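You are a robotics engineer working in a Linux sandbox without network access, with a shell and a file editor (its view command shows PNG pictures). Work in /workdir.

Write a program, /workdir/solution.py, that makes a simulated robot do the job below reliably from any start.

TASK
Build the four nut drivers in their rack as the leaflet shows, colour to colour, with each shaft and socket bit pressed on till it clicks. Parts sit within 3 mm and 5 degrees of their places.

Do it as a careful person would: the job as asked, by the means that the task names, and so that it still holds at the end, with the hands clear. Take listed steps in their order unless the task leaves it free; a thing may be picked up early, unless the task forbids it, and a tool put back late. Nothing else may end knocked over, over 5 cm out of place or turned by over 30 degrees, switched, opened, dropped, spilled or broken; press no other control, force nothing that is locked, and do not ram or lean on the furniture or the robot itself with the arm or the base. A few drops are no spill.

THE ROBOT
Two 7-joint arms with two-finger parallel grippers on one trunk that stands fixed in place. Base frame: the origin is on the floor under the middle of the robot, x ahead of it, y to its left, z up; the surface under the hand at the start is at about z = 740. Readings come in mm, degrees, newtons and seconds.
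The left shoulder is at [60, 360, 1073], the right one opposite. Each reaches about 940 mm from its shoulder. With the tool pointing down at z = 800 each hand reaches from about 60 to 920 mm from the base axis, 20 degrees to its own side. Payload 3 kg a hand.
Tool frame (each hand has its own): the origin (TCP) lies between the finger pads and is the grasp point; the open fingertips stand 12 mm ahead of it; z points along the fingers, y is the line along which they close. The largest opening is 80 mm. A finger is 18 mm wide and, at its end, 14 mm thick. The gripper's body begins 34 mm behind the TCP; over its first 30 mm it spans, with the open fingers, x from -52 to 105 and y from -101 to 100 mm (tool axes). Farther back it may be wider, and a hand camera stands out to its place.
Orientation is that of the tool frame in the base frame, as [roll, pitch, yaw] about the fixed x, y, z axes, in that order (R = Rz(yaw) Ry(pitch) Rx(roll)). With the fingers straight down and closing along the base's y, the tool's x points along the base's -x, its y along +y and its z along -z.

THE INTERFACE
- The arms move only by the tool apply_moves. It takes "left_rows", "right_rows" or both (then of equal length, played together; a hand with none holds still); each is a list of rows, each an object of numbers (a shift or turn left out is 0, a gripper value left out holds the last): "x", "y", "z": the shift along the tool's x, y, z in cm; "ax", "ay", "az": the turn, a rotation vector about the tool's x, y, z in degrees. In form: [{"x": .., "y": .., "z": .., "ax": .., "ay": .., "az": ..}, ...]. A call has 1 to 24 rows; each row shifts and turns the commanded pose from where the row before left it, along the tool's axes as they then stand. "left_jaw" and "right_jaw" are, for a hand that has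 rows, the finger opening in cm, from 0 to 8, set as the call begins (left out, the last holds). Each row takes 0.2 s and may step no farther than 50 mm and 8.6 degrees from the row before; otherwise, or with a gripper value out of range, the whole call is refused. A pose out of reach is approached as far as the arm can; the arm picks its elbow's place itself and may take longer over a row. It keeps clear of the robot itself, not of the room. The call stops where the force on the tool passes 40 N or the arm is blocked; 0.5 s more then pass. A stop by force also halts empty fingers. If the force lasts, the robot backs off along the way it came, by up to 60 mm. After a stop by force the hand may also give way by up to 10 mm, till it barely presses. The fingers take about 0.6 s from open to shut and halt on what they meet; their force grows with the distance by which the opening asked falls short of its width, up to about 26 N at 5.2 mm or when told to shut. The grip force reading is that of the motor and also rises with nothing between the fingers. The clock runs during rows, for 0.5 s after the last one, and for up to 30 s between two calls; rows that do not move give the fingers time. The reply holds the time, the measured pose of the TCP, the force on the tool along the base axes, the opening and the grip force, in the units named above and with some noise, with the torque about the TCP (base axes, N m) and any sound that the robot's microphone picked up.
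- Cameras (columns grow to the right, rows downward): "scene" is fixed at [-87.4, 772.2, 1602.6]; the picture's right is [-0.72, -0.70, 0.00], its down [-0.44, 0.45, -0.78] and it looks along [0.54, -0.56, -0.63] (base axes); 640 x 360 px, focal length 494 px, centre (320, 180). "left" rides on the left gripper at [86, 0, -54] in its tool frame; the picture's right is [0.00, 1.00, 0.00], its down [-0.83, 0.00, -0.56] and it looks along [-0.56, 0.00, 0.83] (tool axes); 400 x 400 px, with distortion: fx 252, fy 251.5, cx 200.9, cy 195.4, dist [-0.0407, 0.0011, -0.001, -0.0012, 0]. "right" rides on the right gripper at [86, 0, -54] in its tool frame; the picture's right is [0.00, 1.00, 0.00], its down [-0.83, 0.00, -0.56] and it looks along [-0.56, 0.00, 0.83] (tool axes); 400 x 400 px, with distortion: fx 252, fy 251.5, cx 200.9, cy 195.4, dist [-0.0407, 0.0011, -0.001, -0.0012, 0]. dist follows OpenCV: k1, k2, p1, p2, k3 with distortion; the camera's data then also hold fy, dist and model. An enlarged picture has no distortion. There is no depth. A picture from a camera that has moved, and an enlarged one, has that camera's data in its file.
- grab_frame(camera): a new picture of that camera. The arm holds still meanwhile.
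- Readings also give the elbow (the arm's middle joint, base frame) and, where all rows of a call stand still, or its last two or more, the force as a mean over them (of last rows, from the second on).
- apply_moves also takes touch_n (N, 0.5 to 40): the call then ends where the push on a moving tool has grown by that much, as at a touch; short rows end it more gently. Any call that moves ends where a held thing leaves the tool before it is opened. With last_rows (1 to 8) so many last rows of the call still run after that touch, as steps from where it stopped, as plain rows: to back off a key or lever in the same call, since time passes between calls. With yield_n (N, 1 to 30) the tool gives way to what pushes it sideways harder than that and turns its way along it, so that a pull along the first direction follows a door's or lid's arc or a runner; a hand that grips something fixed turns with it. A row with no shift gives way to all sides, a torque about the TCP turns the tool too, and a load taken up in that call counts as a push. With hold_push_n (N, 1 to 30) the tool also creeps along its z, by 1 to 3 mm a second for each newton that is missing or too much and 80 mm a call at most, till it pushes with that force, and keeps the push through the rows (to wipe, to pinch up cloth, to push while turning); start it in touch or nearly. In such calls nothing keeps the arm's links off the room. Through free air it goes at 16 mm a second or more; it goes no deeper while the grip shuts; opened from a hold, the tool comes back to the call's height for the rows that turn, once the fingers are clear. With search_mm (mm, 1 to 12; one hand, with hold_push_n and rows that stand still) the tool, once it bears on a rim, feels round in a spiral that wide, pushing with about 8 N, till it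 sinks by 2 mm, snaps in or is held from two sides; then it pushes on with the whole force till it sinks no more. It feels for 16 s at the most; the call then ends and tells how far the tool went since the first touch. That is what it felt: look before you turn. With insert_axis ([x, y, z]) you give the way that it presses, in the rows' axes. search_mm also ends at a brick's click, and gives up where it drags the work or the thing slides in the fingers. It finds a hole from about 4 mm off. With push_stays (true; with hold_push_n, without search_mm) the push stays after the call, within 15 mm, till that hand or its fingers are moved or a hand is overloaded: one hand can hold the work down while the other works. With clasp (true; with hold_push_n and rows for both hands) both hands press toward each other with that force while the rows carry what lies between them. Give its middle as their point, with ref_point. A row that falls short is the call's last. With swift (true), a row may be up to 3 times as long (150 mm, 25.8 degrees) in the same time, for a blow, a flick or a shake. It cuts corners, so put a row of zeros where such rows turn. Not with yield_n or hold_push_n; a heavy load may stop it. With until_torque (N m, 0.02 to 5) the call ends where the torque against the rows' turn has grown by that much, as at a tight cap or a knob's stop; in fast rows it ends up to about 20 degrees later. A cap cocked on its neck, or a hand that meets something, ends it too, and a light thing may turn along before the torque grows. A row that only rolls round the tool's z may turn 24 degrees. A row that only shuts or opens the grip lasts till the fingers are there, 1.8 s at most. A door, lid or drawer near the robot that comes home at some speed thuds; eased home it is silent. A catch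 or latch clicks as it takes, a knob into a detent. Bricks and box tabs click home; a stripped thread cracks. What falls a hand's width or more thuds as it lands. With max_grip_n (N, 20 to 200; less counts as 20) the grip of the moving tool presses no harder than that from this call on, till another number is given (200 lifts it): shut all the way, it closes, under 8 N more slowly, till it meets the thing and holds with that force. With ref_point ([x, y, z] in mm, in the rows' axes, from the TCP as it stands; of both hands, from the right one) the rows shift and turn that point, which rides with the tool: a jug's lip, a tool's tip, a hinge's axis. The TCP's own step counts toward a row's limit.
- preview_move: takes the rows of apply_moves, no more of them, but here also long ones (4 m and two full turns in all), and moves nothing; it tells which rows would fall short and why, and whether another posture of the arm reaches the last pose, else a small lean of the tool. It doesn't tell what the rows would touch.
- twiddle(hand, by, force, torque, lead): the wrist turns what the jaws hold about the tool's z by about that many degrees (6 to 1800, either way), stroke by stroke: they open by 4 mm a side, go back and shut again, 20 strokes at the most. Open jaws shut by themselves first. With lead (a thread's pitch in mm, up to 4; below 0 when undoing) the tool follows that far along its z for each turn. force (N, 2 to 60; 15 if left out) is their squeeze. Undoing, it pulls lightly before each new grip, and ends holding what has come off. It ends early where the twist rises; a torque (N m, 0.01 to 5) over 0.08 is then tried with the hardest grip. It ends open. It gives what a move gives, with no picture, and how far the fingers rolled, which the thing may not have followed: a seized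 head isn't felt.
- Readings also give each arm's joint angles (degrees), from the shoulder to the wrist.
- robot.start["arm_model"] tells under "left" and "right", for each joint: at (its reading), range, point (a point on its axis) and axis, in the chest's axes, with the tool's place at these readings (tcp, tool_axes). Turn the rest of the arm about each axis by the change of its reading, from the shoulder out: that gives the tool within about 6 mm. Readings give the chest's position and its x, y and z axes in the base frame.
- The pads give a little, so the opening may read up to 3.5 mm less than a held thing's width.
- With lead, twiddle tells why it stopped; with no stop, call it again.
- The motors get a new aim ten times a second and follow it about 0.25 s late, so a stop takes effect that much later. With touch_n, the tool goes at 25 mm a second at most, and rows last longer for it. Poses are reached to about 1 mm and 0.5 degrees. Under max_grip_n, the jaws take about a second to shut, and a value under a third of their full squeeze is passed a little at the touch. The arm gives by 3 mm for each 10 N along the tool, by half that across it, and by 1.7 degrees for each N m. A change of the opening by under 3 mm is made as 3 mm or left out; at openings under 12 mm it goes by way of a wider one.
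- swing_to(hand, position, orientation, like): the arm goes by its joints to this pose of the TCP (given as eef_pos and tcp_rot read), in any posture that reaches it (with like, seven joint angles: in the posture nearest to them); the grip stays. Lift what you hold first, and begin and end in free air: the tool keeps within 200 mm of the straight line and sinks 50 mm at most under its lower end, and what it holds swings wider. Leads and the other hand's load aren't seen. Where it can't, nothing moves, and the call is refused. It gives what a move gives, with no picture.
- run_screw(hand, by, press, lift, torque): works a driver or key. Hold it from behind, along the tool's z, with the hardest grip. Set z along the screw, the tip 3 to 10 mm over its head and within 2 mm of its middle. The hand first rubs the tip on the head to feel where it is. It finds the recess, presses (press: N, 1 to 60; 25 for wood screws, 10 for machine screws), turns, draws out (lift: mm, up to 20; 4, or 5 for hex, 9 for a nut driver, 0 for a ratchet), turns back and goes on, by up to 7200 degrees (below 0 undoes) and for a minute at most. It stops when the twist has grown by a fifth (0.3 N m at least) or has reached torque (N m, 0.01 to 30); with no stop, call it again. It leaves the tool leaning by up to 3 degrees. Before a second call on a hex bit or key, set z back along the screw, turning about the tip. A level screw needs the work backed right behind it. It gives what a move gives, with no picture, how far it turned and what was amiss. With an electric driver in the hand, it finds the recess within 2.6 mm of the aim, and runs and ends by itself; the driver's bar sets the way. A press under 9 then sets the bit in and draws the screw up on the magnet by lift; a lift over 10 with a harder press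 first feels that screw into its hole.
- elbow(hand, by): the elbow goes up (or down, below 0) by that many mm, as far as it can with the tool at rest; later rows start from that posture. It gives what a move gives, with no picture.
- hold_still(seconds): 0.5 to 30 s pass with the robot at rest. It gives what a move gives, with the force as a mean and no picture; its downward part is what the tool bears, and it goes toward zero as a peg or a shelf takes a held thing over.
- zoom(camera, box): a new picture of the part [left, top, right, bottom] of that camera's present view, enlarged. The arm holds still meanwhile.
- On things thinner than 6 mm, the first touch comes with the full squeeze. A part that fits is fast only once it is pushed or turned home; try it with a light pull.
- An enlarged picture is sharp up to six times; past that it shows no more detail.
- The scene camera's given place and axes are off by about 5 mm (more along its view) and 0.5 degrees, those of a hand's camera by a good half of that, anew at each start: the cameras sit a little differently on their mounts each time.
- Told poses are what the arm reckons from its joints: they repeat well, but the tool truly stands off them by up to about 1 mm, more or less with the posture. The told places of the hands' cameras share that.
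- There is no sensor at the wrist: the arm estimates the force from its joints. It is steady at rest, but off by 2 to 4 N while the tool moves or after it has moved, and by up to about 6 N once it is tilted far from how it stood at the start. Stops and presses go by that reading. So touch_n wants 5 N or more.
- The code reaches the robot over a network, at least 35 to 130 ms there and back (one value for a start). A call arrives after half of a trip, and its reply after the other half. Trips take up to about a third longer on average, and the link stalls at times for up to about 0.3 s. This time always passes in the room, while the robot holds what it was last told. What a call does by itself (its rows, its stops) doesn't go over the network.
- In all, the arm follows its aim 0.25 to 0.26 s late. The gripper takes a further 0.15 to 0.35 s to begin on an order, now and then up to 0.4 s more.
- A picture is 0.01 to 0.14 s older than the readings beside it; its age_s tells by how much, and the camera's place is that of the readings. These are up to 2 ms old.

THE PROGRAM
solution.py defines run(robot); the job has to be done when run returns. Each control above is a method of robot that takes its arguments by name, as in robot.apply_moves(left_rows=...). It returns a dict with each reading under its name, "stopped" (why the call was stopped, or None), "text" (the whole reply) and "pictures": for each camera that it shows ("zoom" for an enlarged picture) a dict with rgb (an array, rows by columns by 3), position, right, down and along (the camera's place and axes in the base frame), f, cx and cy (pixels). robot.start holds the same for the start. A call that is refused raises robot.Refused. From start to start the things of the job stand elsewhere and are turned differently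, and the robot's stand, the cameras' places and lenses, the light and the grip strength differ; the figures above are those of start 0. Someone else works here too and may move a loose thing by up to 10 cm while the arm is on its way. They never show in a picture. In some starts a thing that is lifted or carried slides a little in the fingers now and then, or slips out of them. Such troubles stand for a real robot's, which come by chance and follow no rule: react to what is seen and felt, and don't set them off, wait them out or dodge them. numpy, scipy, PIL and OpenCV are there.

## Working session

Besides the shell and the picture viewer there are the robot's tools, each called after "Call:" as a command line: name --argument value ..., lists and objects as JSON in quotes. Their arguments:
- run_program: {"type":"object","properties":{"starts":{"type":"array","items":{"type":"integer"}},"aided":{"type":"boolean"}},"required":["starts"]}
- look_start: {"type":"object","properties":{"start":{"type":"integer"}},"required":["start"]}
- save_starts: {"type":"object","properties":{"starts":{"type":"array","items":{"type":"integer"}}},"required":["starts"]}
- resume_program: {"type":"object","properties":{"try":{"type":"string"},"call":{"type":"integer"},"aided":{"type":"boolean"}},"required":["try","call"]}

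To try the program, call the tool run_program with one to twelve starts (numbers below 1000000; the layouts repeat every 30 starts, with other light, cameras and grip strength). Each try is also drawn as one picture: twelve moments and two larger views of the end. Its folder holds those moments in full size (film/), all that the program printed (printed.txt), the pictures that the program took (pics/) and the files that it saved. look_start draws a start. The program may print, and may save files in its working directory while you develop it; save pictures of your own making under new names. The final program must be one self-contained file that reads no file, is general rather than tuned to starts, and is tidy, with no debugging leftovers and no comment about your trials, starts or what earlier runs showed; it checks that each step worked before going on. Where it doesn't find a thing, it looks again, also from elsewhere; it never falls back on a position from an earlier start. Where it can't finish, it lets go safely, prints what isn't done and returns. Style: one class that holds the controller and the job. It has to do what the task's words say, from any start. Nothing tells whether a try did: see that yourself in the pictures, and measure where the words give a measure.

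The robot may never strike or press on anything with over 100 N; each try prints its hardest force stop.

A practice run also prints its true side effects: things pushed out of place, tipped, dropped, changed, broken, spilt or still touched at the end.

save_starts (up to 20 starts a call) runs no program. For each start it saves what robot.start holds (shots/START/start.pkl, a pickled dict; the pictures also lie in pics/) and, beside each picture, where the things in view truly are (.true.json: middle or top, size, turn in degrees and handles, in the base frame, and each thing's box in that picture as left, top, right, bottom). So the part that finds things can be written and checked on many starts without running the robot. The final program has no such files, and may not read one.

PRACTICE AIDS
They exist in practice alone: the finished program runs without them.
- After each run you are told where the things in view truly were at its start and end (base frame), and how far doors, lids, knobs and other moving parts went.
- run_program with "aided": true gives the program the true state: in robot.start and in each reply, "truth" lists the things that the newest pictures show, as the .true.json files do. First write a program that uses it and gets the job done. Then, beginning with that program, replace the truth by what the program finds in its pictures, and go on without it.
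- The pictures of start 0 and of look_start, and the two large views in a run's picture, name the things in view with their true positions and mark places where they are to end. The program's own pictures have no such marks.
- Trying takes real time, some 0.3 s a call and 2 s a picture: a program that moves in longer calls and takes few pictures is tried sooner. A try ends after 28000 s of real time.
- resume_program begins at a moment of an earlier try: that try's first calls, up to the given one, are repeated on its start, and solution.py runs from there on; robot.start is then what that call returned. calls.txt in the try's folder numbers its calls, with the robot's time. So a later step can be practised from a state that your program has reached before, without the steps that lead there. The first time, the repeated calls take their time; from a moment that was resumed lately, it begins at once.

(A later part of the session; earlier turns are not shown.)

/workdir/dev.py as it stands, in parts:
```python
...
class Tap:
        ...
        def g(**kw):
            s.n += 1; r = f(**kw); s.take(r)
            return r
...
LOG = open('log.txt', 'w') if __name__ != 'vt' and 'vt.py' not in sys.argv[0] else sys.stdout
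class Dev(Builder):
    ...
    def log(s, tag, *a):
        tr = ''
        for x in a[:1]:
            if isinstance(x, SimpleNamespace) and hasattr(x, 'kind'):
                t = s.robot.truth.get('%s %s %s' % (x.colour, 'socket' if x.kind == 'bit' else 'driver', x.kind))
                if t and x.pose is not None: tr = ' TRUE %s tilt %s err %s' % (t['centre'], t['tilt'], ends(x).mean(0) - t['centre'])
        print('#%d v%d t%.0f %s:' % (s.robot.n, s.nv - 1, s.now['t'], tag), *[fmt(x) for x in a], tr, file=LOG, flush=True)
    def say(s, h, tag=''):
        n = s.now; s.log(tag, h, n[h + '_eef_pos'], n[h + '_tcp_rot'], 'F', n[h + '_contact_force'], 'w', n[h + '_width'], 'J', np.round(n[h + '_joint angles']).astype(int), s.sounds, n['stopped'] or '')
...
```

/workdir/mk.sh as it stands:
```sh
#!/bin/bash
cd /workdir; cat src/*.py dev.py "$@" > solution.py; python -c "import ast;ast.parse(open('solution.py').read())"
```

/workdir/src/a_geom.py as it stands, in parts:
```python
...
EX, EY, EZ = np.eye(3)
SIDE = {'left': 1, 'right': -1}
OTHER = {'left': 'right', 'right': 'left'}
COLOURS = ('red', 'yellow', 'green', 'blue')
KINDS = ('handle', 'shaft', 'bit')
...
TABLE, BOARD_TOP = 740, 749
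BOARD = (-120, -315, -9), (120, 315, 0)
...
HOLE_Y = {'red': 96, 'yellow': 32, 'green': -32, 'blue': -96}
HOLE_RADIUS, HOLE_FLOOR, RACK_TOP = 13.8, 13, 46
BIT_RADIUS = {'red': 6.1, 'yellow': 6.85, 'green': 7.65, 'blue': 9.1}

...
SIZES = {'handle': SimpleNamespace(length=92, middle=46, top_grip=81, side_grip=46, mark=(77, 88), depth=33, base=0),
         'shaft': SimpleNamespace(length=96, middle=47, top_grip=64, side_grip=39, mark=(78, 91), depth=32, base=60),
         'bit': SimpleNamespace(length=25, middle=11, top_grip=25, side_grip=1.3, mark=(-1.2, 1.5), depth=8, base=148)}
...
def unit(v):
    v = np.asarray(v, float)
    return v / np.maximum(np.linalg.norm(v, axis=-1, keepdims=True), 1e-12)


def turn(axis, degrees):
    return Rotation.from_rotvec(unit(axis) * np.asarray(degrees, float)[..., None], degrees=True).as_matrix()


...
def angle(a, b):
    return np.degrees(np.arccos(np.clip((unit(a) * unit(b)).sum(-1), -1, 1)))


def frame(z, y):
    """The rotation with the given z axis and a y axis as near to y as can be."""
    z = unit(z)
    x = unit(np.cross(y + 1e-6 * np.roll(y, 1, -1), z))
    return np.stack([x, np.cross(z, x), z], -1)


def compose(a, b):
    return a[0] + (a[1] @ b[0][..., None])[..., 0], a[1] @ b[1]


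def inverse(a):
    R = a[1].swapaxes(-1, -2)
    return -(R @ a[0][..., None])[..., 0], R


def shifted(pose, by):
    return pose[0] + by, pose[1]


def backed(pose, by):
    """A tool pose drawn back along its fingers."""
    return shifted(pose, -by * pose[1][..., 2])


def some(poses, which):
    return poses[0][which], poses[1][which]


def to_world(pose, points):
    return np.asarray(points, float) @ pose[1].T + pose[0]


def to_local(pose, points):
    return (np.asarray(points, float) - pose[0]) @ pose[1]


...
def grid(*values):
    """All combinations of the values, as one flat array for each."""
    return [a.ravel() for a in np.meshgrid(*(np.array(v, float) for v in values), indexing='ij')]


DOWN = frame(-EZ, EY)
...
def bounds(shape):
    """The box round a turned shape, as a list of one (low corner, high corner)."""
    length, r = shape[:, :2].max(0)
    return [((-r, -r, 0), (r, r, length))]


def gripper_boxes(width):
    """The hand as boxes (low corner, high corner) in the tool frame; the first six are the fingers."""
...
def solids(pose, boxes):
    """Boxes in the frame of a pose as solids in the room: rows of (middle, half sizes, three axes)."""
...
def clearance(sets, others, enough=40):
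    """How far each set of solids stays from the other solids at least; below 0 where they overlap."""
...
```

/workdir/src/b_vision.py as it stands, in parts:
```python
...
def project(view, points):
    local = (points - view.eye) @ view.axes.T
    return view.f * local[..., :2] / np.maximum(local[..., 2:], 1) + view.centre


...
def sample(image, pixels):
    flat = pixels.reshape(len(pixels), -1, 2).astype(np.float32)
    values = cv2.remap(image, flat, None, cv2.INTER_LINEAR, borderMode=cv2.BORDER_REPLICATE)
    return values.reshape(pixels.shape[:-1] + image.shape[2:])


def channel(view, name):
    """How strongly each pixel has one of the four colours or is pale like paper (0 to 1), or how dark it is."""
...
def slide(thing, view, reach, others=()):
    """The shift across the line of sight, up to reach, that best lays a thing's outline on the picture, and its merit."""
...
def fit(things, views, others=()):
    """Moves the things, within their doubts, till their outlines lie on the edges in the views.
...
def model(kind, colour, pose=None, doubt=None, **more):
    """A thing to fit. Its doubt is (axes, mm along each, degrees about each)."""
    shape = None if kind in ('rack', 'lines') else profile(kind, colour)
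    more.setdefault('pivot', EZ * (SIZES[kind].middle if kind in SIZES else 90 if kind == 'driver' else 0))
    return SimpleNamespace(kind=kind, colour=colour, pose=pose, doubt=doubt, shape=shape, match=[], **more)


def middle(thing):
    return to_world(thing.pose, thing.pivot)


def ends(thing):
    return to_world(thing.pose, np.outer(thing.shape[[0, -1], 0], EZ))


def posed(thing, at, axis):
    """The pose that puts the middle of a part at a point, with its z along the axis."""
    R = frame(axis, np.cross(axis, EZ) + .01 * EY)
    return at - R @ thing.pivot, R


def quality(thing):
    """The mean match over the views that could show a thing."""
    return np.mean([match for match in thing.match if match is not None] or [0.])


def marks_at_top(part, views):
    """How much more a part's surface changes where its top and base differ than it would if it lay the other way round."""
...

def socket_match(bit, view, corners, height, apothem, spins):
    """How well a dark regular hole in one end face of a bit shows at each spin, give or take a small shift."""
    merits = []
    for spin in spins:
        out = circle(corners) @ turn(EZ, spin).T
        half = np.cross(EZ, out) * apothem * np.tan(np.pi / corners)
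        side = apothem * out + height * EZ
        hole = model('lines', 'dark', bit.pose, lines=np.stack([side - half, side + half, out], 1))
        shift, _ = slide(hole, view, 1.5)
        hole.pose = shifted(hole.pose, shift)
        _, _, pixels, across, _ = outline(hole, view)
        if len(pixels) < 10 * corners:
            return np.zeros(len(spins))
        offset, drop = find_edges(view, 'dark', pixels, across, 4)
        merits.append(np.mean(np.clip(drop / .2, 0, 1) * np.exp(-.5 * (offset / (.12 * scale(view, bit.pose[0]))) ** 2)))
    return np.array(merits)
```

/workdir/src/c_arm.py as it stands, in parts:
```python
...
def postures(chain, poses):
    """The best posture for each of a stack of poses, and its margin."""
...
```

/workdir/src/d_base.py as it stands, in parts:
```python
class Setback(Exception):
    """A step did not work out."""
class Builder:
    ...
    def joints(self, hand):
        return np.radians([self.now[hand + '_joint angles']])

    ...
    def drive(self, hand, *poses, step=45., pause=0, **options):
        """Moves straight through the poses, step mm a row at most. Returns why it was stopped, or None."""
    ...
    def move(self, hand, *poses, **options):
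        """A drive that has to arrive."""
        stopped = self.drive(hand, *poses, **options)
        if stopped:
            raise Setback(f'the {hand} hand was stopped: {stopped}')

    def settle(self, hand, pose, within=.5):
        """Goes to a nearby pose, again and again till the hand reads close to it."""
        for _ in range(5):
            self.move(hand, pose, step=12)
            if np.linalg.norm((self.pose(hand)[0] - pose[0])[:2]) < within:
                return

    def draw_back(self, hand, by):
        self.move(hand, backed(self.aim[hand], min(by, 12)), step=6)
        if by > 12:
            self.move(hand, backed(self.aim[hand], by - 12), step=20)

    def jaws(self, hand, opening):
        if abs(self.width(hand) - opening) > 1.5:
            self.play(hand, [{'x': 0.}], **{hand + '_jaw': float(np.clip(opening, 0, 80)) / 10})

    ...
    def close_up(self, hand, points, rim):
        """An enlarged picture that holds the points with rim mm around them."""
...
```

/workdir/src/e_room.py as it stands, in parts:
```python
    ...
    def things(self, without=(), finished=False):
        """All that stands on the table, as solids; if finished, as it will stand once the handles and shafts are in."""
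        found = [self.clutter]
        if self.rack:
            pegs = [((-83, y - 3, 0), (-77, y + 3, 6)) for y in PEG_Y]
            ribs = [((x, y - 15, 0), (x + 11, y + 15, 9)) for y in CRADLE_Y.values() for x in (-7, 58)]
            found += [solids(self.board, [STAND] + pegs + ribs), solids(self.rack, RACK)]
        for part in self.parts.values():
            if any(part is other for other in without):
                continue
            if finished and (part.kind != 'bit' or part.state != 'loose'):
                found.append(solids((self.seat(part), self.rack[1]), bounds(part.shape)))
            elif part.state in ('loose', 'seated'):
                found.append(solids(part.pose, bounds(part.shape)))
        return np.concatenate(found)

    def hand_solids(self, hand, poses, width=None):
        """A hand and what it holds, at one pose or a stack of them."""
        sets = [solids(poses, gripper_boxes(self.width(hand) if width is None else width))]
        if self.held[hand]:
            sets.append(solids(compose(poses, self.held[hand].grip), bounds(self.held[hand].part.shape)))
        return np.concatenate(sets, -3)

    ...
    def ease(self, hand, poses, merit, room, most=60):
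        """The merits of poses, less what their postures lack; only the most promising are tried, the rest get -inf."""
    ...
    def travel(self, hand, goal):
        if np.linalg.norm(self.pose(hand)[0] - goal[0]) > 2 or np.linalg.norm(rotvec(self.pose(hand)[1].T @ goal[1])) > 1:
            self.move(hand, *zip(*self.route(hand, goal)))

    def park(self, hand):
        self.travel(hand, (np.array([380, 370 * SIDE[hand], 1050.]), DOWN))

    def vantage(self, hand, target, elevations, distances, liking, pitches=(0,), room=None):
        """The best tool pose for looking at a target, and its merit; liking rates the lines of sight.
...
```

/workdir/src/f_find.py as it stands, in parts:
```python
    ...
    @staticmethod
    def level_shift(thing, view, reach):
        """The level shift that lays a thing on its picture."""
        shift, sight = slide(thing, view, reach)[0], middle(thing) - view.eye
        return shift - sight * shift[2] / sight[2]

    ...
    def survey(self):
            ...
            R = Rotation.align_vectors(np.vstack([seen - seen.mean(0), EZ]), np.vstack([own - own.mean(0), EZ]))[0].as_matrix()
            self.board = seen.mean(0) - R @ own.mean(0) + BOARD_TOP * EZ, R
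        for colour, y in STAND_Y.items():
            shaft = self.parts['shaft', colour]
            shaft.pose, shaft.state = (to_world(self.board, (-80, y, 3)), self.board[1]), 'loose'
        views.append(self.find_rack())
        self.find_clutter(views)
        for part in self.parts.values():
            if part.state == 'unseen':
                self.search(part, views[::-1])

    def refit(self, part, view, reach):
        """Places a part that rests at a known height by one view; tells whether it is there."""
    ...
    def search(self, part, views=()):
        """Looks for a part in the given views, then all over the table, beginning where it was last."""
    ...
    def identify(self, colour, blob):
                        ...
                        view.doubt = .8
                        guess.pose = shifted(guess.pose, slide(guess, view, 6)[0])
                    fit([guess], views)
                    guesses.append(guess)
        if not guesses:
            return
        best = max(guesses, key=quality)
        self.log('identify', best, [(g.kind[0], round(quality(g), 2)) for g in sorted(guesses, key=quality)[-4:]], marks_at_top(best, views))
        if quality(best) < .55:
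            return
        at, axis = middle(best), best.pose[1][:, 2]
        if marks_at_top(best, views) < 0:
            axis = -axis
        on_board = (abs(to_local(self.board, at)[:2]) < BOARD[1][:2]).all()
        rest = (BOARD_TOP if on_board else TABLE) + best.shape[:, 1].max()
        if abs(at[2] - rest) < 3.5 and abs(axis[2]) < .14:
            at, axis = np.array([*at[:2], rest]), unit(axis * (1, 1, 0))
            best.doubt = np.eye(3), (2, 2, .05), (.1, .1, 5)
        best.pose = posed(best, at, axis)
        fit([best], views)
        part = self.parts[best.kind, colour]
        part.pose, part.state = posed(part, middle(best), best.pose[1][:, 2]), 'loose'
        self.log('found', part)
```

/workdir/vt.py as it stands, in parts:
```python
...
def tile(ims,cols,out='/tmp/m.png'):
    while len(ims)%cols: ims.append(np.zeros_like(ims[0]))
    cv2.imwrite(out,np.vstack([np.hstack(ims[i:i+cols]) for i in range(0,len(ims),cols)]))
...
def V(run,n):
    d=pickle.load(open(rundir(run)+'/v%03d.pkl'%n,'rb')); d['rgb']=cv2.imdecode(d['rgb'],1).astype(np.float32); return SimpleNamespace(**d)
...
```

View /tmp/m.png

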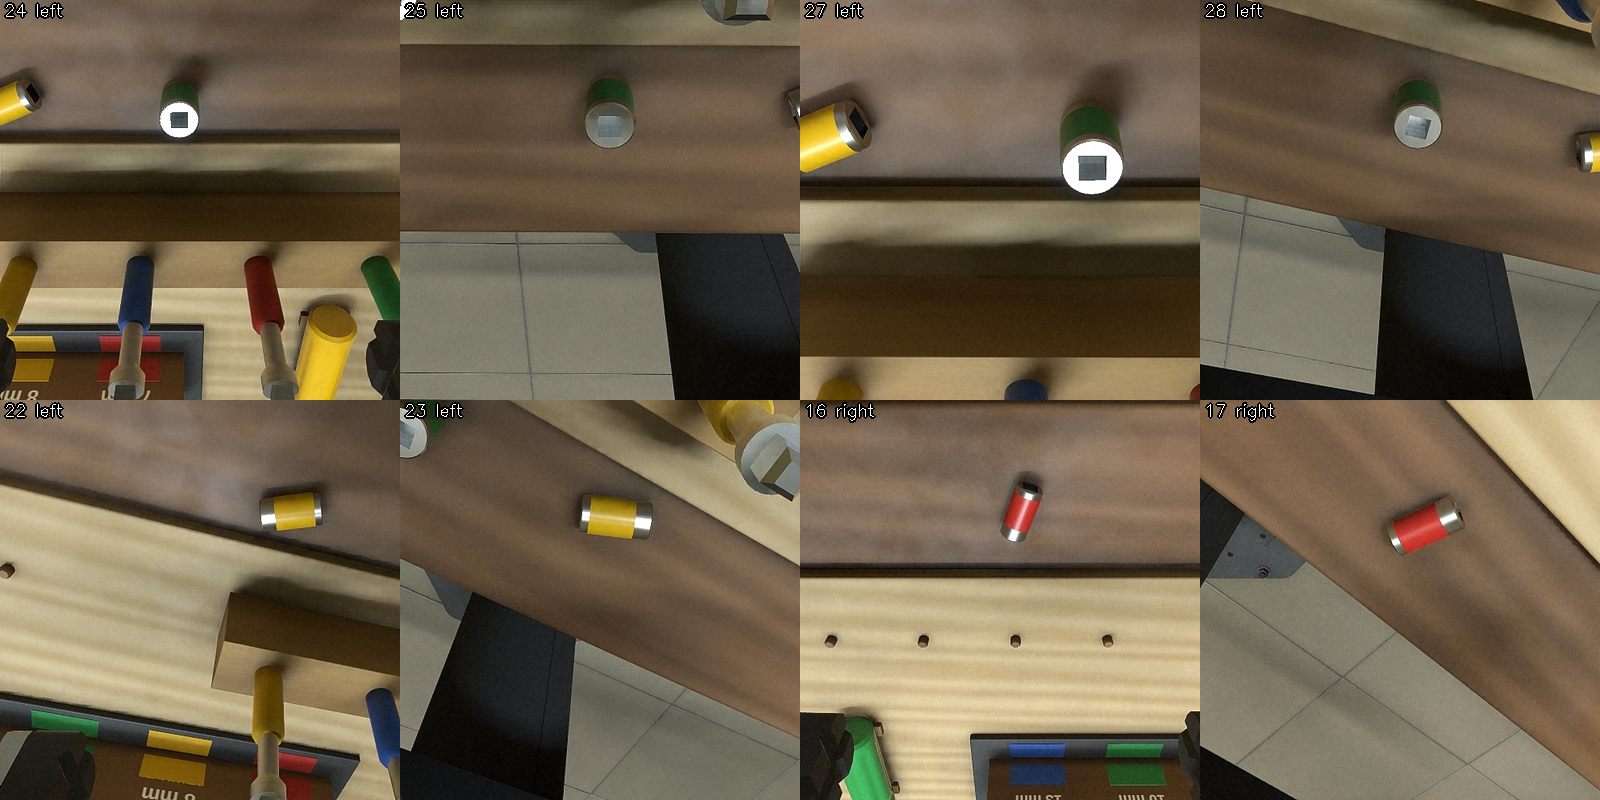

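```bash
cd /workdir; cat > src/g_job.py <<'E'

    # ------------------------------------------------------------ taking a part and laying it down

    @staticmethod
    def grasps(part, direct):
        """Ways to grip a resting part, in groups: rotations, their merits, the height gripped and the width there.

        A direct grip leads on to the part's place: it is at the top, or leaves the top free for the other hand."""
        size, axis, thick = SIZES[part.kind], part.pose[1][:, 2], thickness(part)
        if abs(axis[2]) > .6:
            R = frame(-np.sign(axis[2]) * axis, EY) @ turn(EZ, range(0, 360, 15))
            yield R, np.zeros(len(R)), size.top_grip if axis[2] > 0 else size.length - size.top_grip - 3, thick, 0
        if abs(axis[2]) < .8:
            down = unit(axis * axis[2] - EZ)
            across = frame(down, np.cross(axis, down))
            roll, pitch = grid((-20, -10, 0, 10, 20), (0, -10, -20) if direct else (-30, -15, 0, 15, 30))
            ways = [(0, size.side_grip)]
            if not direct:
                ways = list(itertools.product((0, 20, -20, 180, 160, 200), size.length / 2 + np.array([0, -7, 7])))
                ways += [(skew, size.length / 2) for skew in (90, -90, 78, -78, 102, -102) if size.length < 60]
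            for skew, height in ways:
                R = across @ turn(EX, roll) @ turn(EZ, skew) @ turn(EY, pitch)
                sine, cosine = abs(turn(EZ, skew)[:2, 0])[::-1]
                merit = -(abs(roll) + abs(pitch)) / 8 - 8 * sine * cosine - sine - abs(height - size.length / 2) / 7 * (not direct)
                yield R, merit, height, size.length if sine > .9 else thick, 25 * sine + thick * cosine

    def plan(self, part, direct, finished=False):
        """The best grasp of a resting part that a hand can make without touching anything else, or None."""
        ground, things, options = self.ground(), self.things([part], finished), []
        for R, merit, height, width, span in self.grasps(part, direct):
            for gap, liking in ((6, 0), (4, -1.5), (2.5, -4)):
                opening = max(width, span) + 2 * gap
                tips = np.concatenate([gripper_boxes(opening)[:2], gripper_boxes(width)[:2]])
                point = np.tile(to_world(part.pose, height * EZ), (len(R), 1))
                # The fingertips go as far past the part's axis as the ground lets them.
                depth = np.full(len(R), 2. if span else 0.)
                for _ in range(15):
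                    depth += .5 * (clearance(solids(backed((point, R), depth[:, None]), tips), ground, 2) < 1.4)
                poses = backed((point, R), depth[:, None])
                swept = solids(poses, gripper_boxes(opening) - [HOVER * EZ, 0 * EZ])
                gaps = np.minimum(clearance(swept, things, 12), clearance(swept[:, 2:], ground, 12))
                worth = merit + liking + 5 * np.log(np.maximum(gaps, .1) / 12) - depth / 3 - angle(R[..., 2], -EZ) / 12
                options += [(worth[k], poses[0][k], R[k], opening, height, width) for k in np.flatnonzero((gaps > 2.2) & (depth < 9.2))]
        if not options:
            return None
        worth, p, R, *details = map(np.array, zip(*options))
        best, upright = None, part.pose[1][2, 2] > .8
        for hand in SIDE:
            merit = self.ease(hand, (p, R), worth, np.concatenate([ground, things]), 200)
            if direct:
                merit += self.docking(hand if upright else OTHER[hand], part)[1]
            merit -= np.linalg.norm(p[0] - self.chain[hand].points[0]) / 200
            k = merit.argmax()
            if merit[k] > (best.merit if best else -np.inf):
                opening, height, width = (values[k] for values in details)
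                best = SimpleNamespace(merit=merit[k], hand=hand, grip=compose(inverse((p[k], R[k])), part.pose),
                                       opening=opening, height=height, width=width)
        return best

    def pick(self, part, direct):
        """Grips a part and lifts it; returns the hand."""
        for _ in range(3):
            plan = self.plan(part, direct)
            if not plan:
                raise Setback('no hand gets at it')
            hand, before = plan.hand, middle(part)
            self.log('plan', part, hand, direct, plan.merit, compose(part.pose, inverse(plan.grip)), plan.opening, plan.height, plan.grip[0])
            self.park(OTHER[hand])
            self.travel(hand, backed(compose(part.pose, inverse(plan.grip)), HOVER))
            self.jaws(hand, plan.opening)
            self.confirm(part, hand)
            if np.linalg.norm(middle(part) - before) < 4:
                break
        grasp = compose(part.pose, inverse(plan.grip))
        self.settle(hand, backed(grasp, 20 + SIZES[part.kind].length - plan.height if part.pose[1][2, 2] > .8 else 24))
        self.reach_for(hand, grasp)
        self.grip(hand, part, plan.height, plan.width)
        self.draw_back(hand, HOVER)
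        return hand

    def confirm(self, part, hand):
        """Makes sure that a part still rests where it is thought to."""
        if not self.refit(part, self.close_up(hand, ends(part), 20), 12):
            part.state = 'unseen'
            raise Setback('it is not where it was')

    def reach_for(self, hand, grasp):
        """The last stretch to a grasp, ending at any touch."""
        for _ in range(2):
            if not self.drive(hand, grasp, step=3, touch_n=8) or np.linalg.norm(self.pose(hand)[0] - grasp[0]) < 1.5:
                return
            self.say(hand, 'touched')
            self.draw_back(hand, 6)
        raise Setback('the fingers met something')

    def grip(self, hand, part, height, width):
        """Shuts the fingers on a part, which they centre and square up."""
        self.jaws(hand, 0)
        self.say(hand, 'grip')
        if not width - 4 < self.width(hand) < width + 1.5:
            self.jaws(hand, width + 10)
            if part.state == 'loose':
                part.state = 'unseen'
            raise Setback('the fingers missed it')
        pose = self.pose(hand)
        axis = unit(part.pose[1][:, 2] @ pose[1] * (EY if width > thickness(part) else EX + EZ))
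        base = to_local(pose, to_world(part.pose, height * EZ)) * (1, 0, 1) - height * axis
        self.held[hand], part.state = SimpleNamespace(part=part, grip=(base, frame(axis, EY + EZ))), 'held'

    def release(self, hand):
        """Lets go of what a hand holds, and draws the hand back."""
        hold, self.held[hand] = self.held[hand], None
        self.jaws(hand, self.width(hand) + 10)
        self.draw_back(hand, HOVER)
        return hold.part

    def put_down(self, hand):
        """Lays a held part on a free spot of the board, from where it can be taken directly even when all else is built."""
        part, grip = self.held[hand].part, self.held[hand].grip
        axis, length = grip[1][:, 2], SIZES[part.kind].length
        x, y, heading = grid(range(-100, -19, 16), range(-290, 291, 20), (0, 30, -30, 90, -90))
        spots, spin = to_world(self.board, np.column_stack([x, y, 0 * x]).astype(float)), self.board[1] @ turn(EZ, heading)
        standing = abs(axis[2]) > .9
        R = spin @ (DOWN if standing else frame(EX, -EZ) @ frame(axis, EZ).T)
        poses = spots + EZ * (length if standing else thickness(part)) / 2 - R @ to_world(grip, length / 2 * EZ), R
        again = spots + 15 * EZ - spin[..., 0] * (length / 2 - SIZES[part.kind].side_grip), spin @ DOWN
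        gaps = np.minimum(clearance(self.hand_solids(hand, poses, 50), self.things(), 20),
                          clearance(solids(again, gripper_boxes(40)), self.things([part], True), 20))
        merit = np.where(gaps > 4, gaps / 2 - abs(heading) / 30 - np.hypot(x + 50, y) / 60, -np.inf)
        room = np.concatenate([self.ground(), self.things()])
        fetch = np.max([self.ease(h, again, merit, room, 150) + self.docking(h if standing and axis[2] < 0 else OTHER[h], part)[1]
                        for h in SIDE], 0)
        merit = self.ease(hand, poses, np.maximum(fetch, merit - 100), room, 150)
        if not np.isfinite(merit.max()):
            raise Setback('there is no room to lay it down')
        pose = some(poses, merit.argmax())
        self.log('put down', pose, merit.max())
        self.park(OTHER[hand])
        self.travel(hand, shifted(pose, 30 * EZ))
        self.move(hand, shifted(pose, 6 * EZ), step=8)
        self.drive(hand, shifted(pose, -2 * EZ), step=1, touch_n=6)
        self.say(hand, 'down')
        lying = compose((np.array([*self.pose(hand)[0][:2], pose[0][2]]), pose[1]), grip)
        part.pose, part.state = lying, 'loose'
        self.release(hand)
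        self.confirm(part, hand)

    # ------------------------------------------------------------ from hand to hand

    def meeting(self, giver, opening):
        """Where a giver best holds its part for the other hand, and that hand's grasp relative to the part."""
        part, grip = self.held[giver].part, self.held[giver].grip
        x, y, z, heading, pitch = grid((-130, -80, -30), (-120, -60, 0, 60, 120), (150, 190, 230, 270, 310), (90, 70, 50), (90, 75, 60))
        poses = to_world(self.board, np.column_stack([x, y, z])), turn(EZ, -SIDE[giver] * heading) @ turn(EY, -pitch) @ DOWN
        room, best = np.concatenate([self.ground(), self.things()]), (-np.inf,)
        for side in (1, -1):
            grasp = SIZES[part.kind].top_grip * EZ, frame(-EZ, side * np.cross(EZ, grip[1][1]))
            takes = compose(compose(poses, grip), grasp)
            gaps = np.minimum(clearance(self.hand_solids(giver, poses), room),
                              clearance(solids(takes, gripper_boxes(opening)), room))
            merit = -z / 30 - np.hypot(x + 50, y / 1.5) / 40 - angle(takes[1][..., 2], -EZ) / 15 + gaps / 10
            merit = self.ease(giver, poses, np.where(gaps > 25, merit, -np.inf), room, 300)
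            merit = self.ease(OTHER[giver], takes, merit, room, 100)
            if merit.max() > best[0]:
                best = merit.max(), some(poses, merit.argmax()), grasp
        if not np.isfinite(best[0]):
            raise Setback('the hands have no place to meet')
        self.log('meeting', best)
        return best[1]

    def hand_over(self, giver):
        """Passes a part to the other hand, which takes it by its top; returns that hand."""
        taker, hold = OTHER[giver], self.held[giver]
        part, size = hold.part, SIZES[hold.part.kind]
        opening = thickness(part) + 13
        self.park(taker)
        self.travel(giver, self.meeting(giver, opening))
        pose = self.pose(giver)
        part.pose = compose(pose, hold.grip)

        def grasp(side):
            axis = part.pose[1][:, 2]
            return to_world(part.pose, size.top_grip * EZ), frame(-axis, side * np.cross(axis, pose[1][:, 1]))

        side = max((1, -1), key=lambda side: postures(self.chain[taker], some(grasp(side), None))[1][0])
        self.jaws(taker, opening)
        self.travel(taker, backed(grasp(side), HOVER + size.length - size.top_grip))
        views = [self.close_up(hand, ends(part), 18) for hand in (giver, taker)]
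        views[1].doubt = 1.5
        part.pose = shifted(part.pose, slide(part, views[1], 10)[0])
        part.doubt = pose[1], (2, .6, 2), (.5, 4, .5)
        fit([part], views)
        self.log('offered', part, compose(inverse(pose), part.pose)[0] - hold.grip[0], compose(inverse(pose), part.pose)[1][:, 2], [v.fitted_eye - v.eye for v in views])
        if (part.match[1] or 0) < .4:
            raise Setback('it does not show between the fingers')
        hold.grip = compose(inverse(pose), part.pose)
        part.pose = shifted(part.pose, views[1].eye - views[1].fitted_eye)
        self.settle(taker, backed(grasp(side), 16 + size.length - size.top_grip))
        self.reach_for(taker, grasp(side))
        self.grip(taker, part, size.top_grip, thickness(part))
        self.release(giver)
        return taker

    # ------------------------------------------------------------ putting a part in

    def docking(self, hand, part):
        """The best way to turn a hand that puts a part in from above, and its merit."""
        heading, stack = np.arange(-180, 180, 15), [self.parts[kind, part.colour] for kind in KINDS]
        poses = np.tile(self.seat(part) + SIZES[part.kind].top_grip * EZ, (len(heading), 1)), turn(EZ, heading) @ DOWN
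        gaps = clearance(solids(poses, gripper_boxes(thickness(part) + 12)), self.things(stack), 12)
        merit = np.where(gaps > 3, gaps / 2 - abs(heading + 45 * SIDE[hand]) / 15, -np.inf)
        for height in (0, SIZES[part.kind].depth + 25):
            merit = self.ease(hand, shifted(poses, height * EZ), merit, self.ground())
        return poses[1][merit.argmax()], merit.max()

    def target(self, part):
        """What a part goes into, as a thing to fit, and the middle of its mouth in that thing's frame."""
        if part.kind == 'handle':
            mouth = np.array([0, HOLE_Y[part.colour], RACK_TOP])
            return model('rack', 'dark', self.rack, (np.eye(3), (2, 2, .2), (.05, .05, .05)), holes=[mouth[1]], pivot=mouth), mouth
        thing = model('handle' if part.kind == 'shaft' else 'driver', part.colour, self.parts['handle', part.colour].pose,
                      (np.eye(3), (2, 2, .5), (1.5, 1.5, .1)))
        return thing, thing.shape[-1, 0] * EZ

    def observe(self, hand, point):
        """Takes the other hand's camera to where it sees a point under this hand from the side; returns the hands that see it."""
        (p, R), observer = self.pose(hand), OTHER[hand]
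        column = solids((p, np.eye(3)), [((-95, -95, 20), (95, 95, 200))])
        pose, merit = self.vantage(observer, point, (18, 26, 35), (260, 300, 350), lambda sight: 12 * np.minimum(abs(sight @ R[:, 1]), .85),
                                   (36, 24, 10), np.concatenate([self.room(observer), column]))
        self.log('observer', pose, merit)
        if not np.isfinite(merit):
            return [hand]
        self.jaws(observer, 80)
        self.travel(observer, pose)
        return [hand, observer]

    def compare(self, part, hands):
        """Looks at a part and what it goes into, and places both; returns where the part's base belongs."""
        target, mouth = self.target(part)
        points = np.vstack([ends(part), to_world(target.pose, [mouth, mouth - (0, 0, 0 if part.kind == 'handle' else 30 if part.kind == 'shaft' else 80)])])
        views = [self.close_up(hand, points, 20) for hand in hands]
        others = [other for other in self.standing() if other.colour != part.colour]
        target.pose = shifted(target.pose, self.level_shift(target, views[0], 7, others + [part]))
        part.pose = shifted(part.pose, slide(part, views[0], 7, others + [target])[0])
        for view in views[1:]:
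            view.doubt = 2
            view.eye = view.eye - slide(target, view, 7, others + [part])[0]
            part.pose = shifted(part.pose, slide(part, view, 7, others + [target])[0])
        fit([part, target], views, others)
        self.log('compare', part, target, [v.fitted_eye - v.eye for v in views])
        if quality(target) < .35:
            raise Setback('its place does not look as it should')
        return to_world(target.pose, mouth - SIZES[part.kind].depth * EZ), target

    def insert(self, hand):
        """Puts an upright part in its place, lets go and checks that it sits."""
        hold = self.held[hand]
        part, depth = hold.part, SIZES[hold.part.kind].depth
        R, merit = self.docking(hand, part)
        seat = self.seat(part)

        def over(height):
            """The tool's pose that holds the part upright, so high over its seat."""
            axis = R @ hold.grip[1][:, 2]
            upright = turn(np.cross(axis, EZ), angle(axis, EZ)) @ R
            return seat + height * EZ - upright @ hold.grip[0], upright

        self.park(OTHER[hand])
        self.travel(hand, over(depth + 25))
        hands = self.observe(hand, seat + depth * EZ)
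        for _ in range(3):
            self.move(hand, over(depth + 10), step=8)
            pose = self.pose(hand)
            part.pose, part.doubt = compose(pose, hold.grip), (pose[1], (1.5, .4, 1.5), (.3, 1, .3))
            seat, _ = self.compare(part, hands)
            if quality(part) < .35:
                raise Setback('it does not show between the fingers')
            self.log('grip', compose(inverse(pose), part.pose)[0], hold.grip[0], compose(inverse(pose), part.pose)[1][:, 2], seat - self.seat(part))
            hold.grip = compose(inverse(pose), part.pose)
            self.settle(hand, over(depth + 2.5), .35)
            if self.press(hand, over):
                break
            self.move(hand, shifted(self.aim[hand], EZ * (over(depth + 6)[0] - self.aim[hand][0])), step=5)
        else:
            raise Setback('it does not go in')
        part.pose, part.state = (seat, np.eye(3)), 'loose'
        self.release(hand)
        self.check(part, hands)

    def press(self, hand, over):
        """Lowers a part into its place and presses it home; tells whether it got there."""
        part = self.held[hand].part
        depth, self.sounds = SIZES[part.kind].depth, ''

        def height():
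            return self.pose(hand)[0][2] - over(0)[0][2]

        touched = self.drive(hand, over(depth - 4), step=1, touch_n=6)
        touched = touched or self.drive(hand, over(-3), step=1 if part.kind == 'bit' else 2, touch_n=8)
        self.say(hand, 'touch %.1f' % height())
        if part.kind == 'handle':
            return height() < 2.5
        if not touched or (part.kind == 'shaft' and height() > depth - 8):
            return False
        if part.kind == 'bit':
            # The square hole takes the drive once in every quarter turn.
            limits, wrist = self.chain[hand].limits[6], self.joints(hand)[0, 6]
            for _ in range(5):
                if height() < 4:
                    break
                (p, R), base = self.aim[hand], to_world(self.aim[hand], self.held[hand].grip[0])
                spins = turn(EZ, np.sign(wrist - limits.mean()) * np.arange(4, 25, 4))
                self.drive(hand, *[(base + spin @ (p - base), spin @ R) for spin in spins], hold_push_n=13)
                self.say(hand, 'turn %.1f' % height())
        for force in (22, 30):
            if 'snap' in self.sounds or not -3 < height() < 12 - 8 * (part.kind == 'bit'):
                break
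            self.drive(hand, pause=6, hold_push_n=force)
            self.say(hand, 'press %.1f' % height())
        return 'snap' in self.sounds

    def check(self, part, hands):
        """Looks whether a part sits in its place."""
        part.doubt = np.eye(3), (2, 2, 3), (2, 2, .1)
        seat, target = self.compare(part, hands)
        off = part.pose[0] - seat
        self.log('check', part, off)
        if quality(part) < .4:
            part.state = 'unseen'
        elif np.linalg.norm(off[:2]) < 3 and off[2] < 2.5:
            part.state = 'seated'
            if part.kind != 'handle':
                self.parts['handle', part.colour].pose = target.pose
        if part.state != 'seated':
            raise Setback('it does not sit')

    # ------------------------------------------------------------ the job

    def holder(self):
        return next((hand for hand in SIDE if self.held[hand]), None)

    def move_aside(self, part):
        self.put_down(self.pick(part, False))

    def build(self, part):
        """Brings a part to its place from whatever state it is in."""
        if part.state == 'unseen':
            self.search(part)
        if part.state == 'loose':
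            if not self.plan(part, True):
                self.move_aside(part)
            self.pick(part, True)
        hand = self.holder()
        if self.held[hand].grip[1][2, 2] > -.8:
            hand = self.hand_over(hand)
        self.insert(hand)

    def back_off(self):
        """Draws the hands away from whatever they are near, empty ones first."""
        for hand in sorted(SIDE, key=lambda hand: bool(self.held[hand])):
            if clearance(self.hand_solids(hand, self.pose(hand))[None], self.room(hand))[0] < 12:
                self.draw_back(hand, HOVER)

    def attempt(self, step, *arguments):
        """Runs a step; tells whether it worked."""
        try:
            step(*arguments)
            return True
        except Setback as why:
            self.log('SETBACK', step.__name__, why)
        if step != self.back_off:
            self.attempt(self.back_off)
        return False

    def empty_hands(self):
        for hand in SIDE:
            for _ in range(2):
                if self.held[hand]:
                    self.attempt(self.put_down, hand)

    def free_bits(self):
        """Lays out afresh any bit that the growing drivers would shut in."""
        for colour in COLOURS:
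            bit = self.parts['bit', colour]
            if bit.state == 'unseen':
                self.attempt(self.search, bit)
            if bit.state == 'loose' and not self.plan(bit, True, True) and self.plan(bit, False):
                self.attempt(self.move_aside, bit)
                self.empty_hands()

    def work(self):
        if not any(self.attempt(self.survey) for _ in range(3)):
            return
        for level, kind in enumerate(KINDS):
            for _, colour in itertools.product(range(3), COLOURS):
                part = self.parts[kind, colour]
                if part.state != 'seated' and all(self.parts[below, colour].state == 'seated' for below in KINDS[:level]):
                    if kind != 'bit':
                        self.free_bits()
                    any(self.attempt(self.build, part) for _ in range(3))
                    self.empty_hands()
        for hand in SIDE:
            self.attempt(self.park, hand)
E
python - <<'E'
import re
p='/workdir/src/a_geom.py'; s=open(p).read()
s=s.replace("""BIT_RADIUS = {""","""HOVER = 45
BIT_RADIUS = {""")
open(p,'w').write(s)
p='/workdir/src/b_vision.py'; s=open(p).read()
s=s.replace("""def ends(thing):""","""def thickness(part):
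    return 2 * part.shape[:, 1].max()


def ends(thing):""")
open(p,'w').write(s)
p='/workdir/src/e_room.py'; s=open(p).read()
old=s[s.index("        for part in self.parts.values():\n            if any(part is other"):s.index("        return np.concatenate(found)")]
s=s.replace(old,"""        for part in self.parts.values():
            if finished:
                found.append(solids((self.seat(part), self.rack[1]), bounds(part.shape)))
            if part.state in ('loose', 'seated') and (part.kind == 'bit' or not finished) and all(part is not other for other in without):
                found.append(solids((part.pose[0], frame(part.pose[1][:, 2], self.board[1][:, 1] / 10 + EZ)), bounds(part.shape)))
""")
s=s.replace("np.array([380, 370 * SIDE[hand], 1050.])","np.array([420, 430 * SIDE[hand], 1060.])")
open(p,'w').write(s)
p='/workdir/src/f_find.py'; s=open(p).read()
s=s.replace("""    def level_shift(thing, view, reach):""","""    def level_shift(thing, view, reach, others=()):""").replace("slide(thing, view, reach)[0], middle(thing) - view.eye","slide(thing, view, reach, others)[0], middle(thing) - view.eye")
s=s.replace("""            if part.state == 'unseen':
                self.search(part, views[::-1])""","""            if part.state == 'unseen':
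                self.attempt(self.search, part, views[::-1])""")
open(p,'w').write(s)
E
cat > x5.py <<'E'
def run(robot):
    d = Dev(robot)
    try: d.work()
    except Exception: traceback.print_exc(file=LOG); traceback.print_exc()
    print(' '.join('%s%s:%s' % (c[0], k[0], p.state) for (k, c), p in d.parts.items() if p.state != 'seated'), 't', d.now['t'], 'cpu', time.process_time())
E
cat > t4.py <<'E'
from vt import *
vs=[V('20.26',n) for n in (24,25,27,28)]
for v in vs:
  for up in (1,):
    bit=model('bit','green',(np.array([409.6,157.4,740.]),np.eye(3)))
    t=time.time(); print(socket_match(bit,v,4,25,3.4,range(0,90,8)).round(2), socket_match(bit,v,6,25,5.1,range(0,60,8)).round(2),time.time()-t)
E
python t4.py
```

```text
[0.12 0.33 0.25 0.18 0.13 0.15 0.08 0.12 0.17 0.19 0.29 0.12] [0. 0. 0. 0. 0. 0. 0. 0.] 0.014659643173217773
[0.   0.   0.02 0.04 0.03 0.02 0.03 0.04 0.04 0.07 0.04 0.01] [0.09 0.1  0.06 0.05 0.08 0.11 0.13 0.12] 0.013196706771850586
[0.28 0.49 0.22 0.17 0.11 0.09 0.12 0.11 0.11 0.16 0.25 0.33] [0.03 0.02 0.05 0.06 0.04 0.09 0.06 0.02] 0.014783382415771484
[0.15 0.16 0.17 0.12 0.1  0.13 0.17 0.15 0.15 0.11 0.16 0.17] [0.05 0.06 0.02 0.04 0.07 0.06 0.03 0.05] 0.012750625610351562
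```

```bash
cd /workdir; cat > t4.py <<'E'
from vt import *
def squareness(bit, view, height):
    r=thickness(bit)/2
    x,y=np.meshgrid(*[np.arange(-r-2,r+2,.2)]*2)
    face=sample(channel(view,'dark'),project(view,to_world(bit.pose,np.stack([x,y,0*x+height],-1))))
    face=cv2.GaussianBlur(face,(0,0),1.2)
    gy,gx=np.gradient(face); g=gx+1j*gy
    out=[]
    for rr in (r-1.5,r-.5):
        m=np.hypot(x,y)<rr
        w=np.minimum(abs(g[m]),np.percentile(abs(g[m]),90))**2; a=np.angle(g[m])
        out.append([abs((w*np.exp(1j*k*a)).sum())/w.sum() for k in (4,6)])
    return np.array(out),face
ims=[]
for n in (24,25,27,28):
    v=V('20.26',n)
    bit=model('bit','green',(np.array([409.6,157.4,740.]),np.eye(3)))
    o,f=squareness(bit,v,25); print(n,o.ravel().round(2))
    ims.append(cv2.resize(cv2.normalize(f,None,255,0,cv2.NORM_MINMAX).astype(np.uint8),(300,300)))
tile(ims,4)
E
python t4.py
```

```text
24 [0.63 0.03 0.41 0.06]
25 [0.41 0.35 0.3  0.22]
27 [0.66 0.02 0.41 0.06]
28 [0.4  0.15 0.23 0.16]
```

View /tmp/m.png

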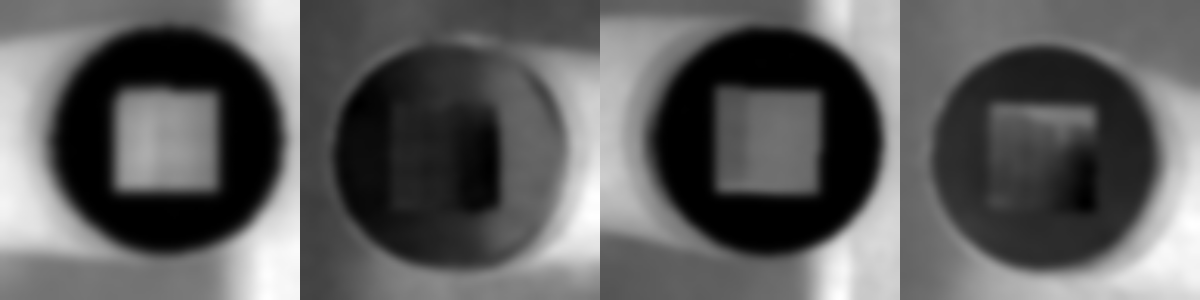

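```bash
cd /workdir; python - <<'E'
p='/workdir/src/b_vision.py'; s=open(p).read()
s=s[:s.index("def socket_match")]+'''def squareness(bit, view, height):
    """How much more the edges on one end face of a bit run like a square's than like a hexagon's."""
    radius = BIT_RADIUS[bit.colour]
    x, y = np.meshgrid(*[np.arange(-radius, radius, .2)] * 2)
    face = sample(channel(view, 'dark'), project(view, to_world(bit.pose, np.stack([x, y, 0 * x + height], -1))))
    along_y, along_x = np.gradient(cv2.GaussianBlur(face, (0, 0), 1.2))
    slopes = (along_x + 1j * along_y)[np.hypot(x, y) < radius - 1.5]
    weight = np.minimum(abs(slopes), np.percentile(abs(slopes), 90)) ** 2 + 1e-12
    square, hexagon = (abs(weight @ np.exp(1j * corners * np.angle(slopes))) for corners in (4, 6))
    return (square - hexagon) / weight.sum()
'''
open(p,'w').write(s)
p='/workdir/src/f_find.py'; s=open(p).read()
old=s[s.index("        if quality(best) < .55:"):s.index("        best.pose = posed(best, at, axis)")]
s=s.replace(old,'''        at, axis, sure = middle(best), best.pose[1][:, 2], quality(best) > .55
        floor = BOARD_TOP if (abs(to_local(self.board, at)[:2]) < BOARD[1][:2]).all() else TABLE
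        if marks_at_top(best, views) < 0:
            axis = -axis
        if abs(at[2] - floor - thickness(best) / 2) < 3.5 and abs(axis[2]) < .14:
            at, axis = np.array([*at[:2], floor + thickness(best) / 2]), unit(axis * (1, 1, 0))
            best.doubt = np.eye(3), (2, 2, .05), (.1, .1, 5)
        elif best.kind == 'bit' and abs(at[2] - floor - 12.5) < 5 and abs(axis[2]) > .95:
            best.pose, sure = (np.array([*at[:2], floor]), np.eye(3)), quality(best) > .35
            inverted = sum(squareness(best, view, 25) for view in views) > 0
            at, axis = to_world(best.pose, (14 if inverted else 11) * EZ), -EZ if inverted else EZ
            best.doubt = np.eye(3), (2, 2, .05), (.1, .1, .1)
        if not sure:
            return
''')
open(p,'w').write(s)
E
./mk.sh x5.py
```

```text
(no output)
```

Call:
run_program --starts '[0]' --aided true

```text
start 0: the program ran to its end; ended at 455 s after 242 calls; force stops 0; side effects: none; picture: runs/021_start0/film.png
truly, at the start (base frame, mm): red driver handle middle [630.0, -245.0, 762.0], turned -90.0 degrees; yellow driver handle middle [630.0, 240.0, 762.0], turned -90.0 degrees; green driver handle middle [630.0, -180.0, 762.0], turned -90.0 degrees; blue driver handle middle [630.0, 305.0, 762.0], turned -90.0 degrees; red driver shaft middle [520.0, 190.0, 800.0], turned -90.0 degrees; red socket bit middle [504.0, -227.0, 755.0], turned 94.0 degrees; yellow driver shaft middle [520.0, 90.0, 800.0], turned -90.0 degrees; yellow socket bit middle [592.0, -312.0, 747.0], turned 107.0 degrees; green driver shaft middle [520.0, 240.0, 800.0], turned -90.0 degrees; green socket bit middle [695.0, -311.0, 748.0], turned 158.0 degrees; blue driver shaft middle [520.0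, 140.0, 800.0], turned -90.0 degrees; blue socket bit middle [505.0, 42.0, 758.0], turned -104.0 degrees; driver board middle [600.0, 30.0, 762.0], turned -90.0 degrees; driver rack middle [645.0, 30.0, 772.0], turned -90.0 degrees; nut driver leaflet middle [902.0, 92.0, 873.0], turned -93.0 degrees
truly, at the end (base frame, mm): red driver handle middle [646.0, 126.0, 808.0], turned -30.0 degrees; yellow driver handle middle [480.0, -417.0, 753.0], turned -67.0 degrees; green driver handle middle [630.0, -180.0, 762.0], turned -90.0 degrees; blue driver handle middle [645.0, -65.0, 808.0], turned -120.0 degrees; red driver shaft middle [520.0, 190.0, 800.0], turned -90.0 degrees; red socket bit middle [505.0, -227.0, 755.0], turned 14.0 degrees; yellow driver shaft middle [520.0, 90.0, 800.0], turned -90.0 degrees; yellow socket bit middle [592.0, -312.0, 747.0], turned 107.0 degrees; green driver shaft middle [520.0, 240.0, 800.0], turned -90.0 degrees; green socket bit middle [565.0, -62.0, 757.0], turned -89.0 degrees; blue driver shaft middle [520.0, 140.0, 800.0], turned -90.0 degrees; blue socket bit middle [507.0, 41.0, 758.0], turned -28.0 degrees; driver rack middle [645.0, 30.0, 772.0], turned -90.0 degrees; driver board middle [600.0, 30.0, 762.0], turned -90.0 degrees; nut driver leaflet middle [902.0, 92.0, 873.0], turned -93.0 degrees; yellow t-shirt middle [873.0, -420.0, 772.0], its own corners (two of the hem, then the upper outer ends) [[794.0, -425.0, 741.0], [866.0, -416.0, 741.0], [922.0, -519.0, 741.0], [818.0, -343.0, 741.0]], the middle of its top edge [957.0, -443.0, 745.0], 20% lying open
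solution.py:1457: UserWarning: Gimbal lock detected. Setting third angle to zero since it is not possible to uniquely determine all angles.
  if isinstance(x, (list, tuple)): return '[' + ' '.join(fmt(v) for v in x) + ']'
Traceback (most recent call last):
  File "solution.py", line 1490, in run
    try: d.work()
         ~~~~~~^^
  File "solution.py", line 1431, in work
    any(self.attempt(self.build, part) for _ in range(3))
    ~~~^^^^^^^^^^^^^^^^^^^^^^^^^^^^^^^^^^^^^^^^^^^^^^^^^^
  File "solution.py", line 1431, in <genexpr>
    any(self.attempt(self.build, part) for _ in range(3))
        ~~~~~~~~~~~~^^^^^^^^^^^^^^^^^^
  File "solution.py", line 1398, in attempt
    step(*arguments)
    ~~~~^^^^^^^^^^^^
  File "solution.py", line 1385, in build
    if self.held[hand].grip[1][2, 2] > -.8:
       ~~~~~~~~~^^^^^^
KeyError: None
yh:held gh:loose rs:loose ys:loose gs:loose bs:loose rb:loose yb:loose gb:loose bb:loose t 454.9 cpu 19.885526586
```

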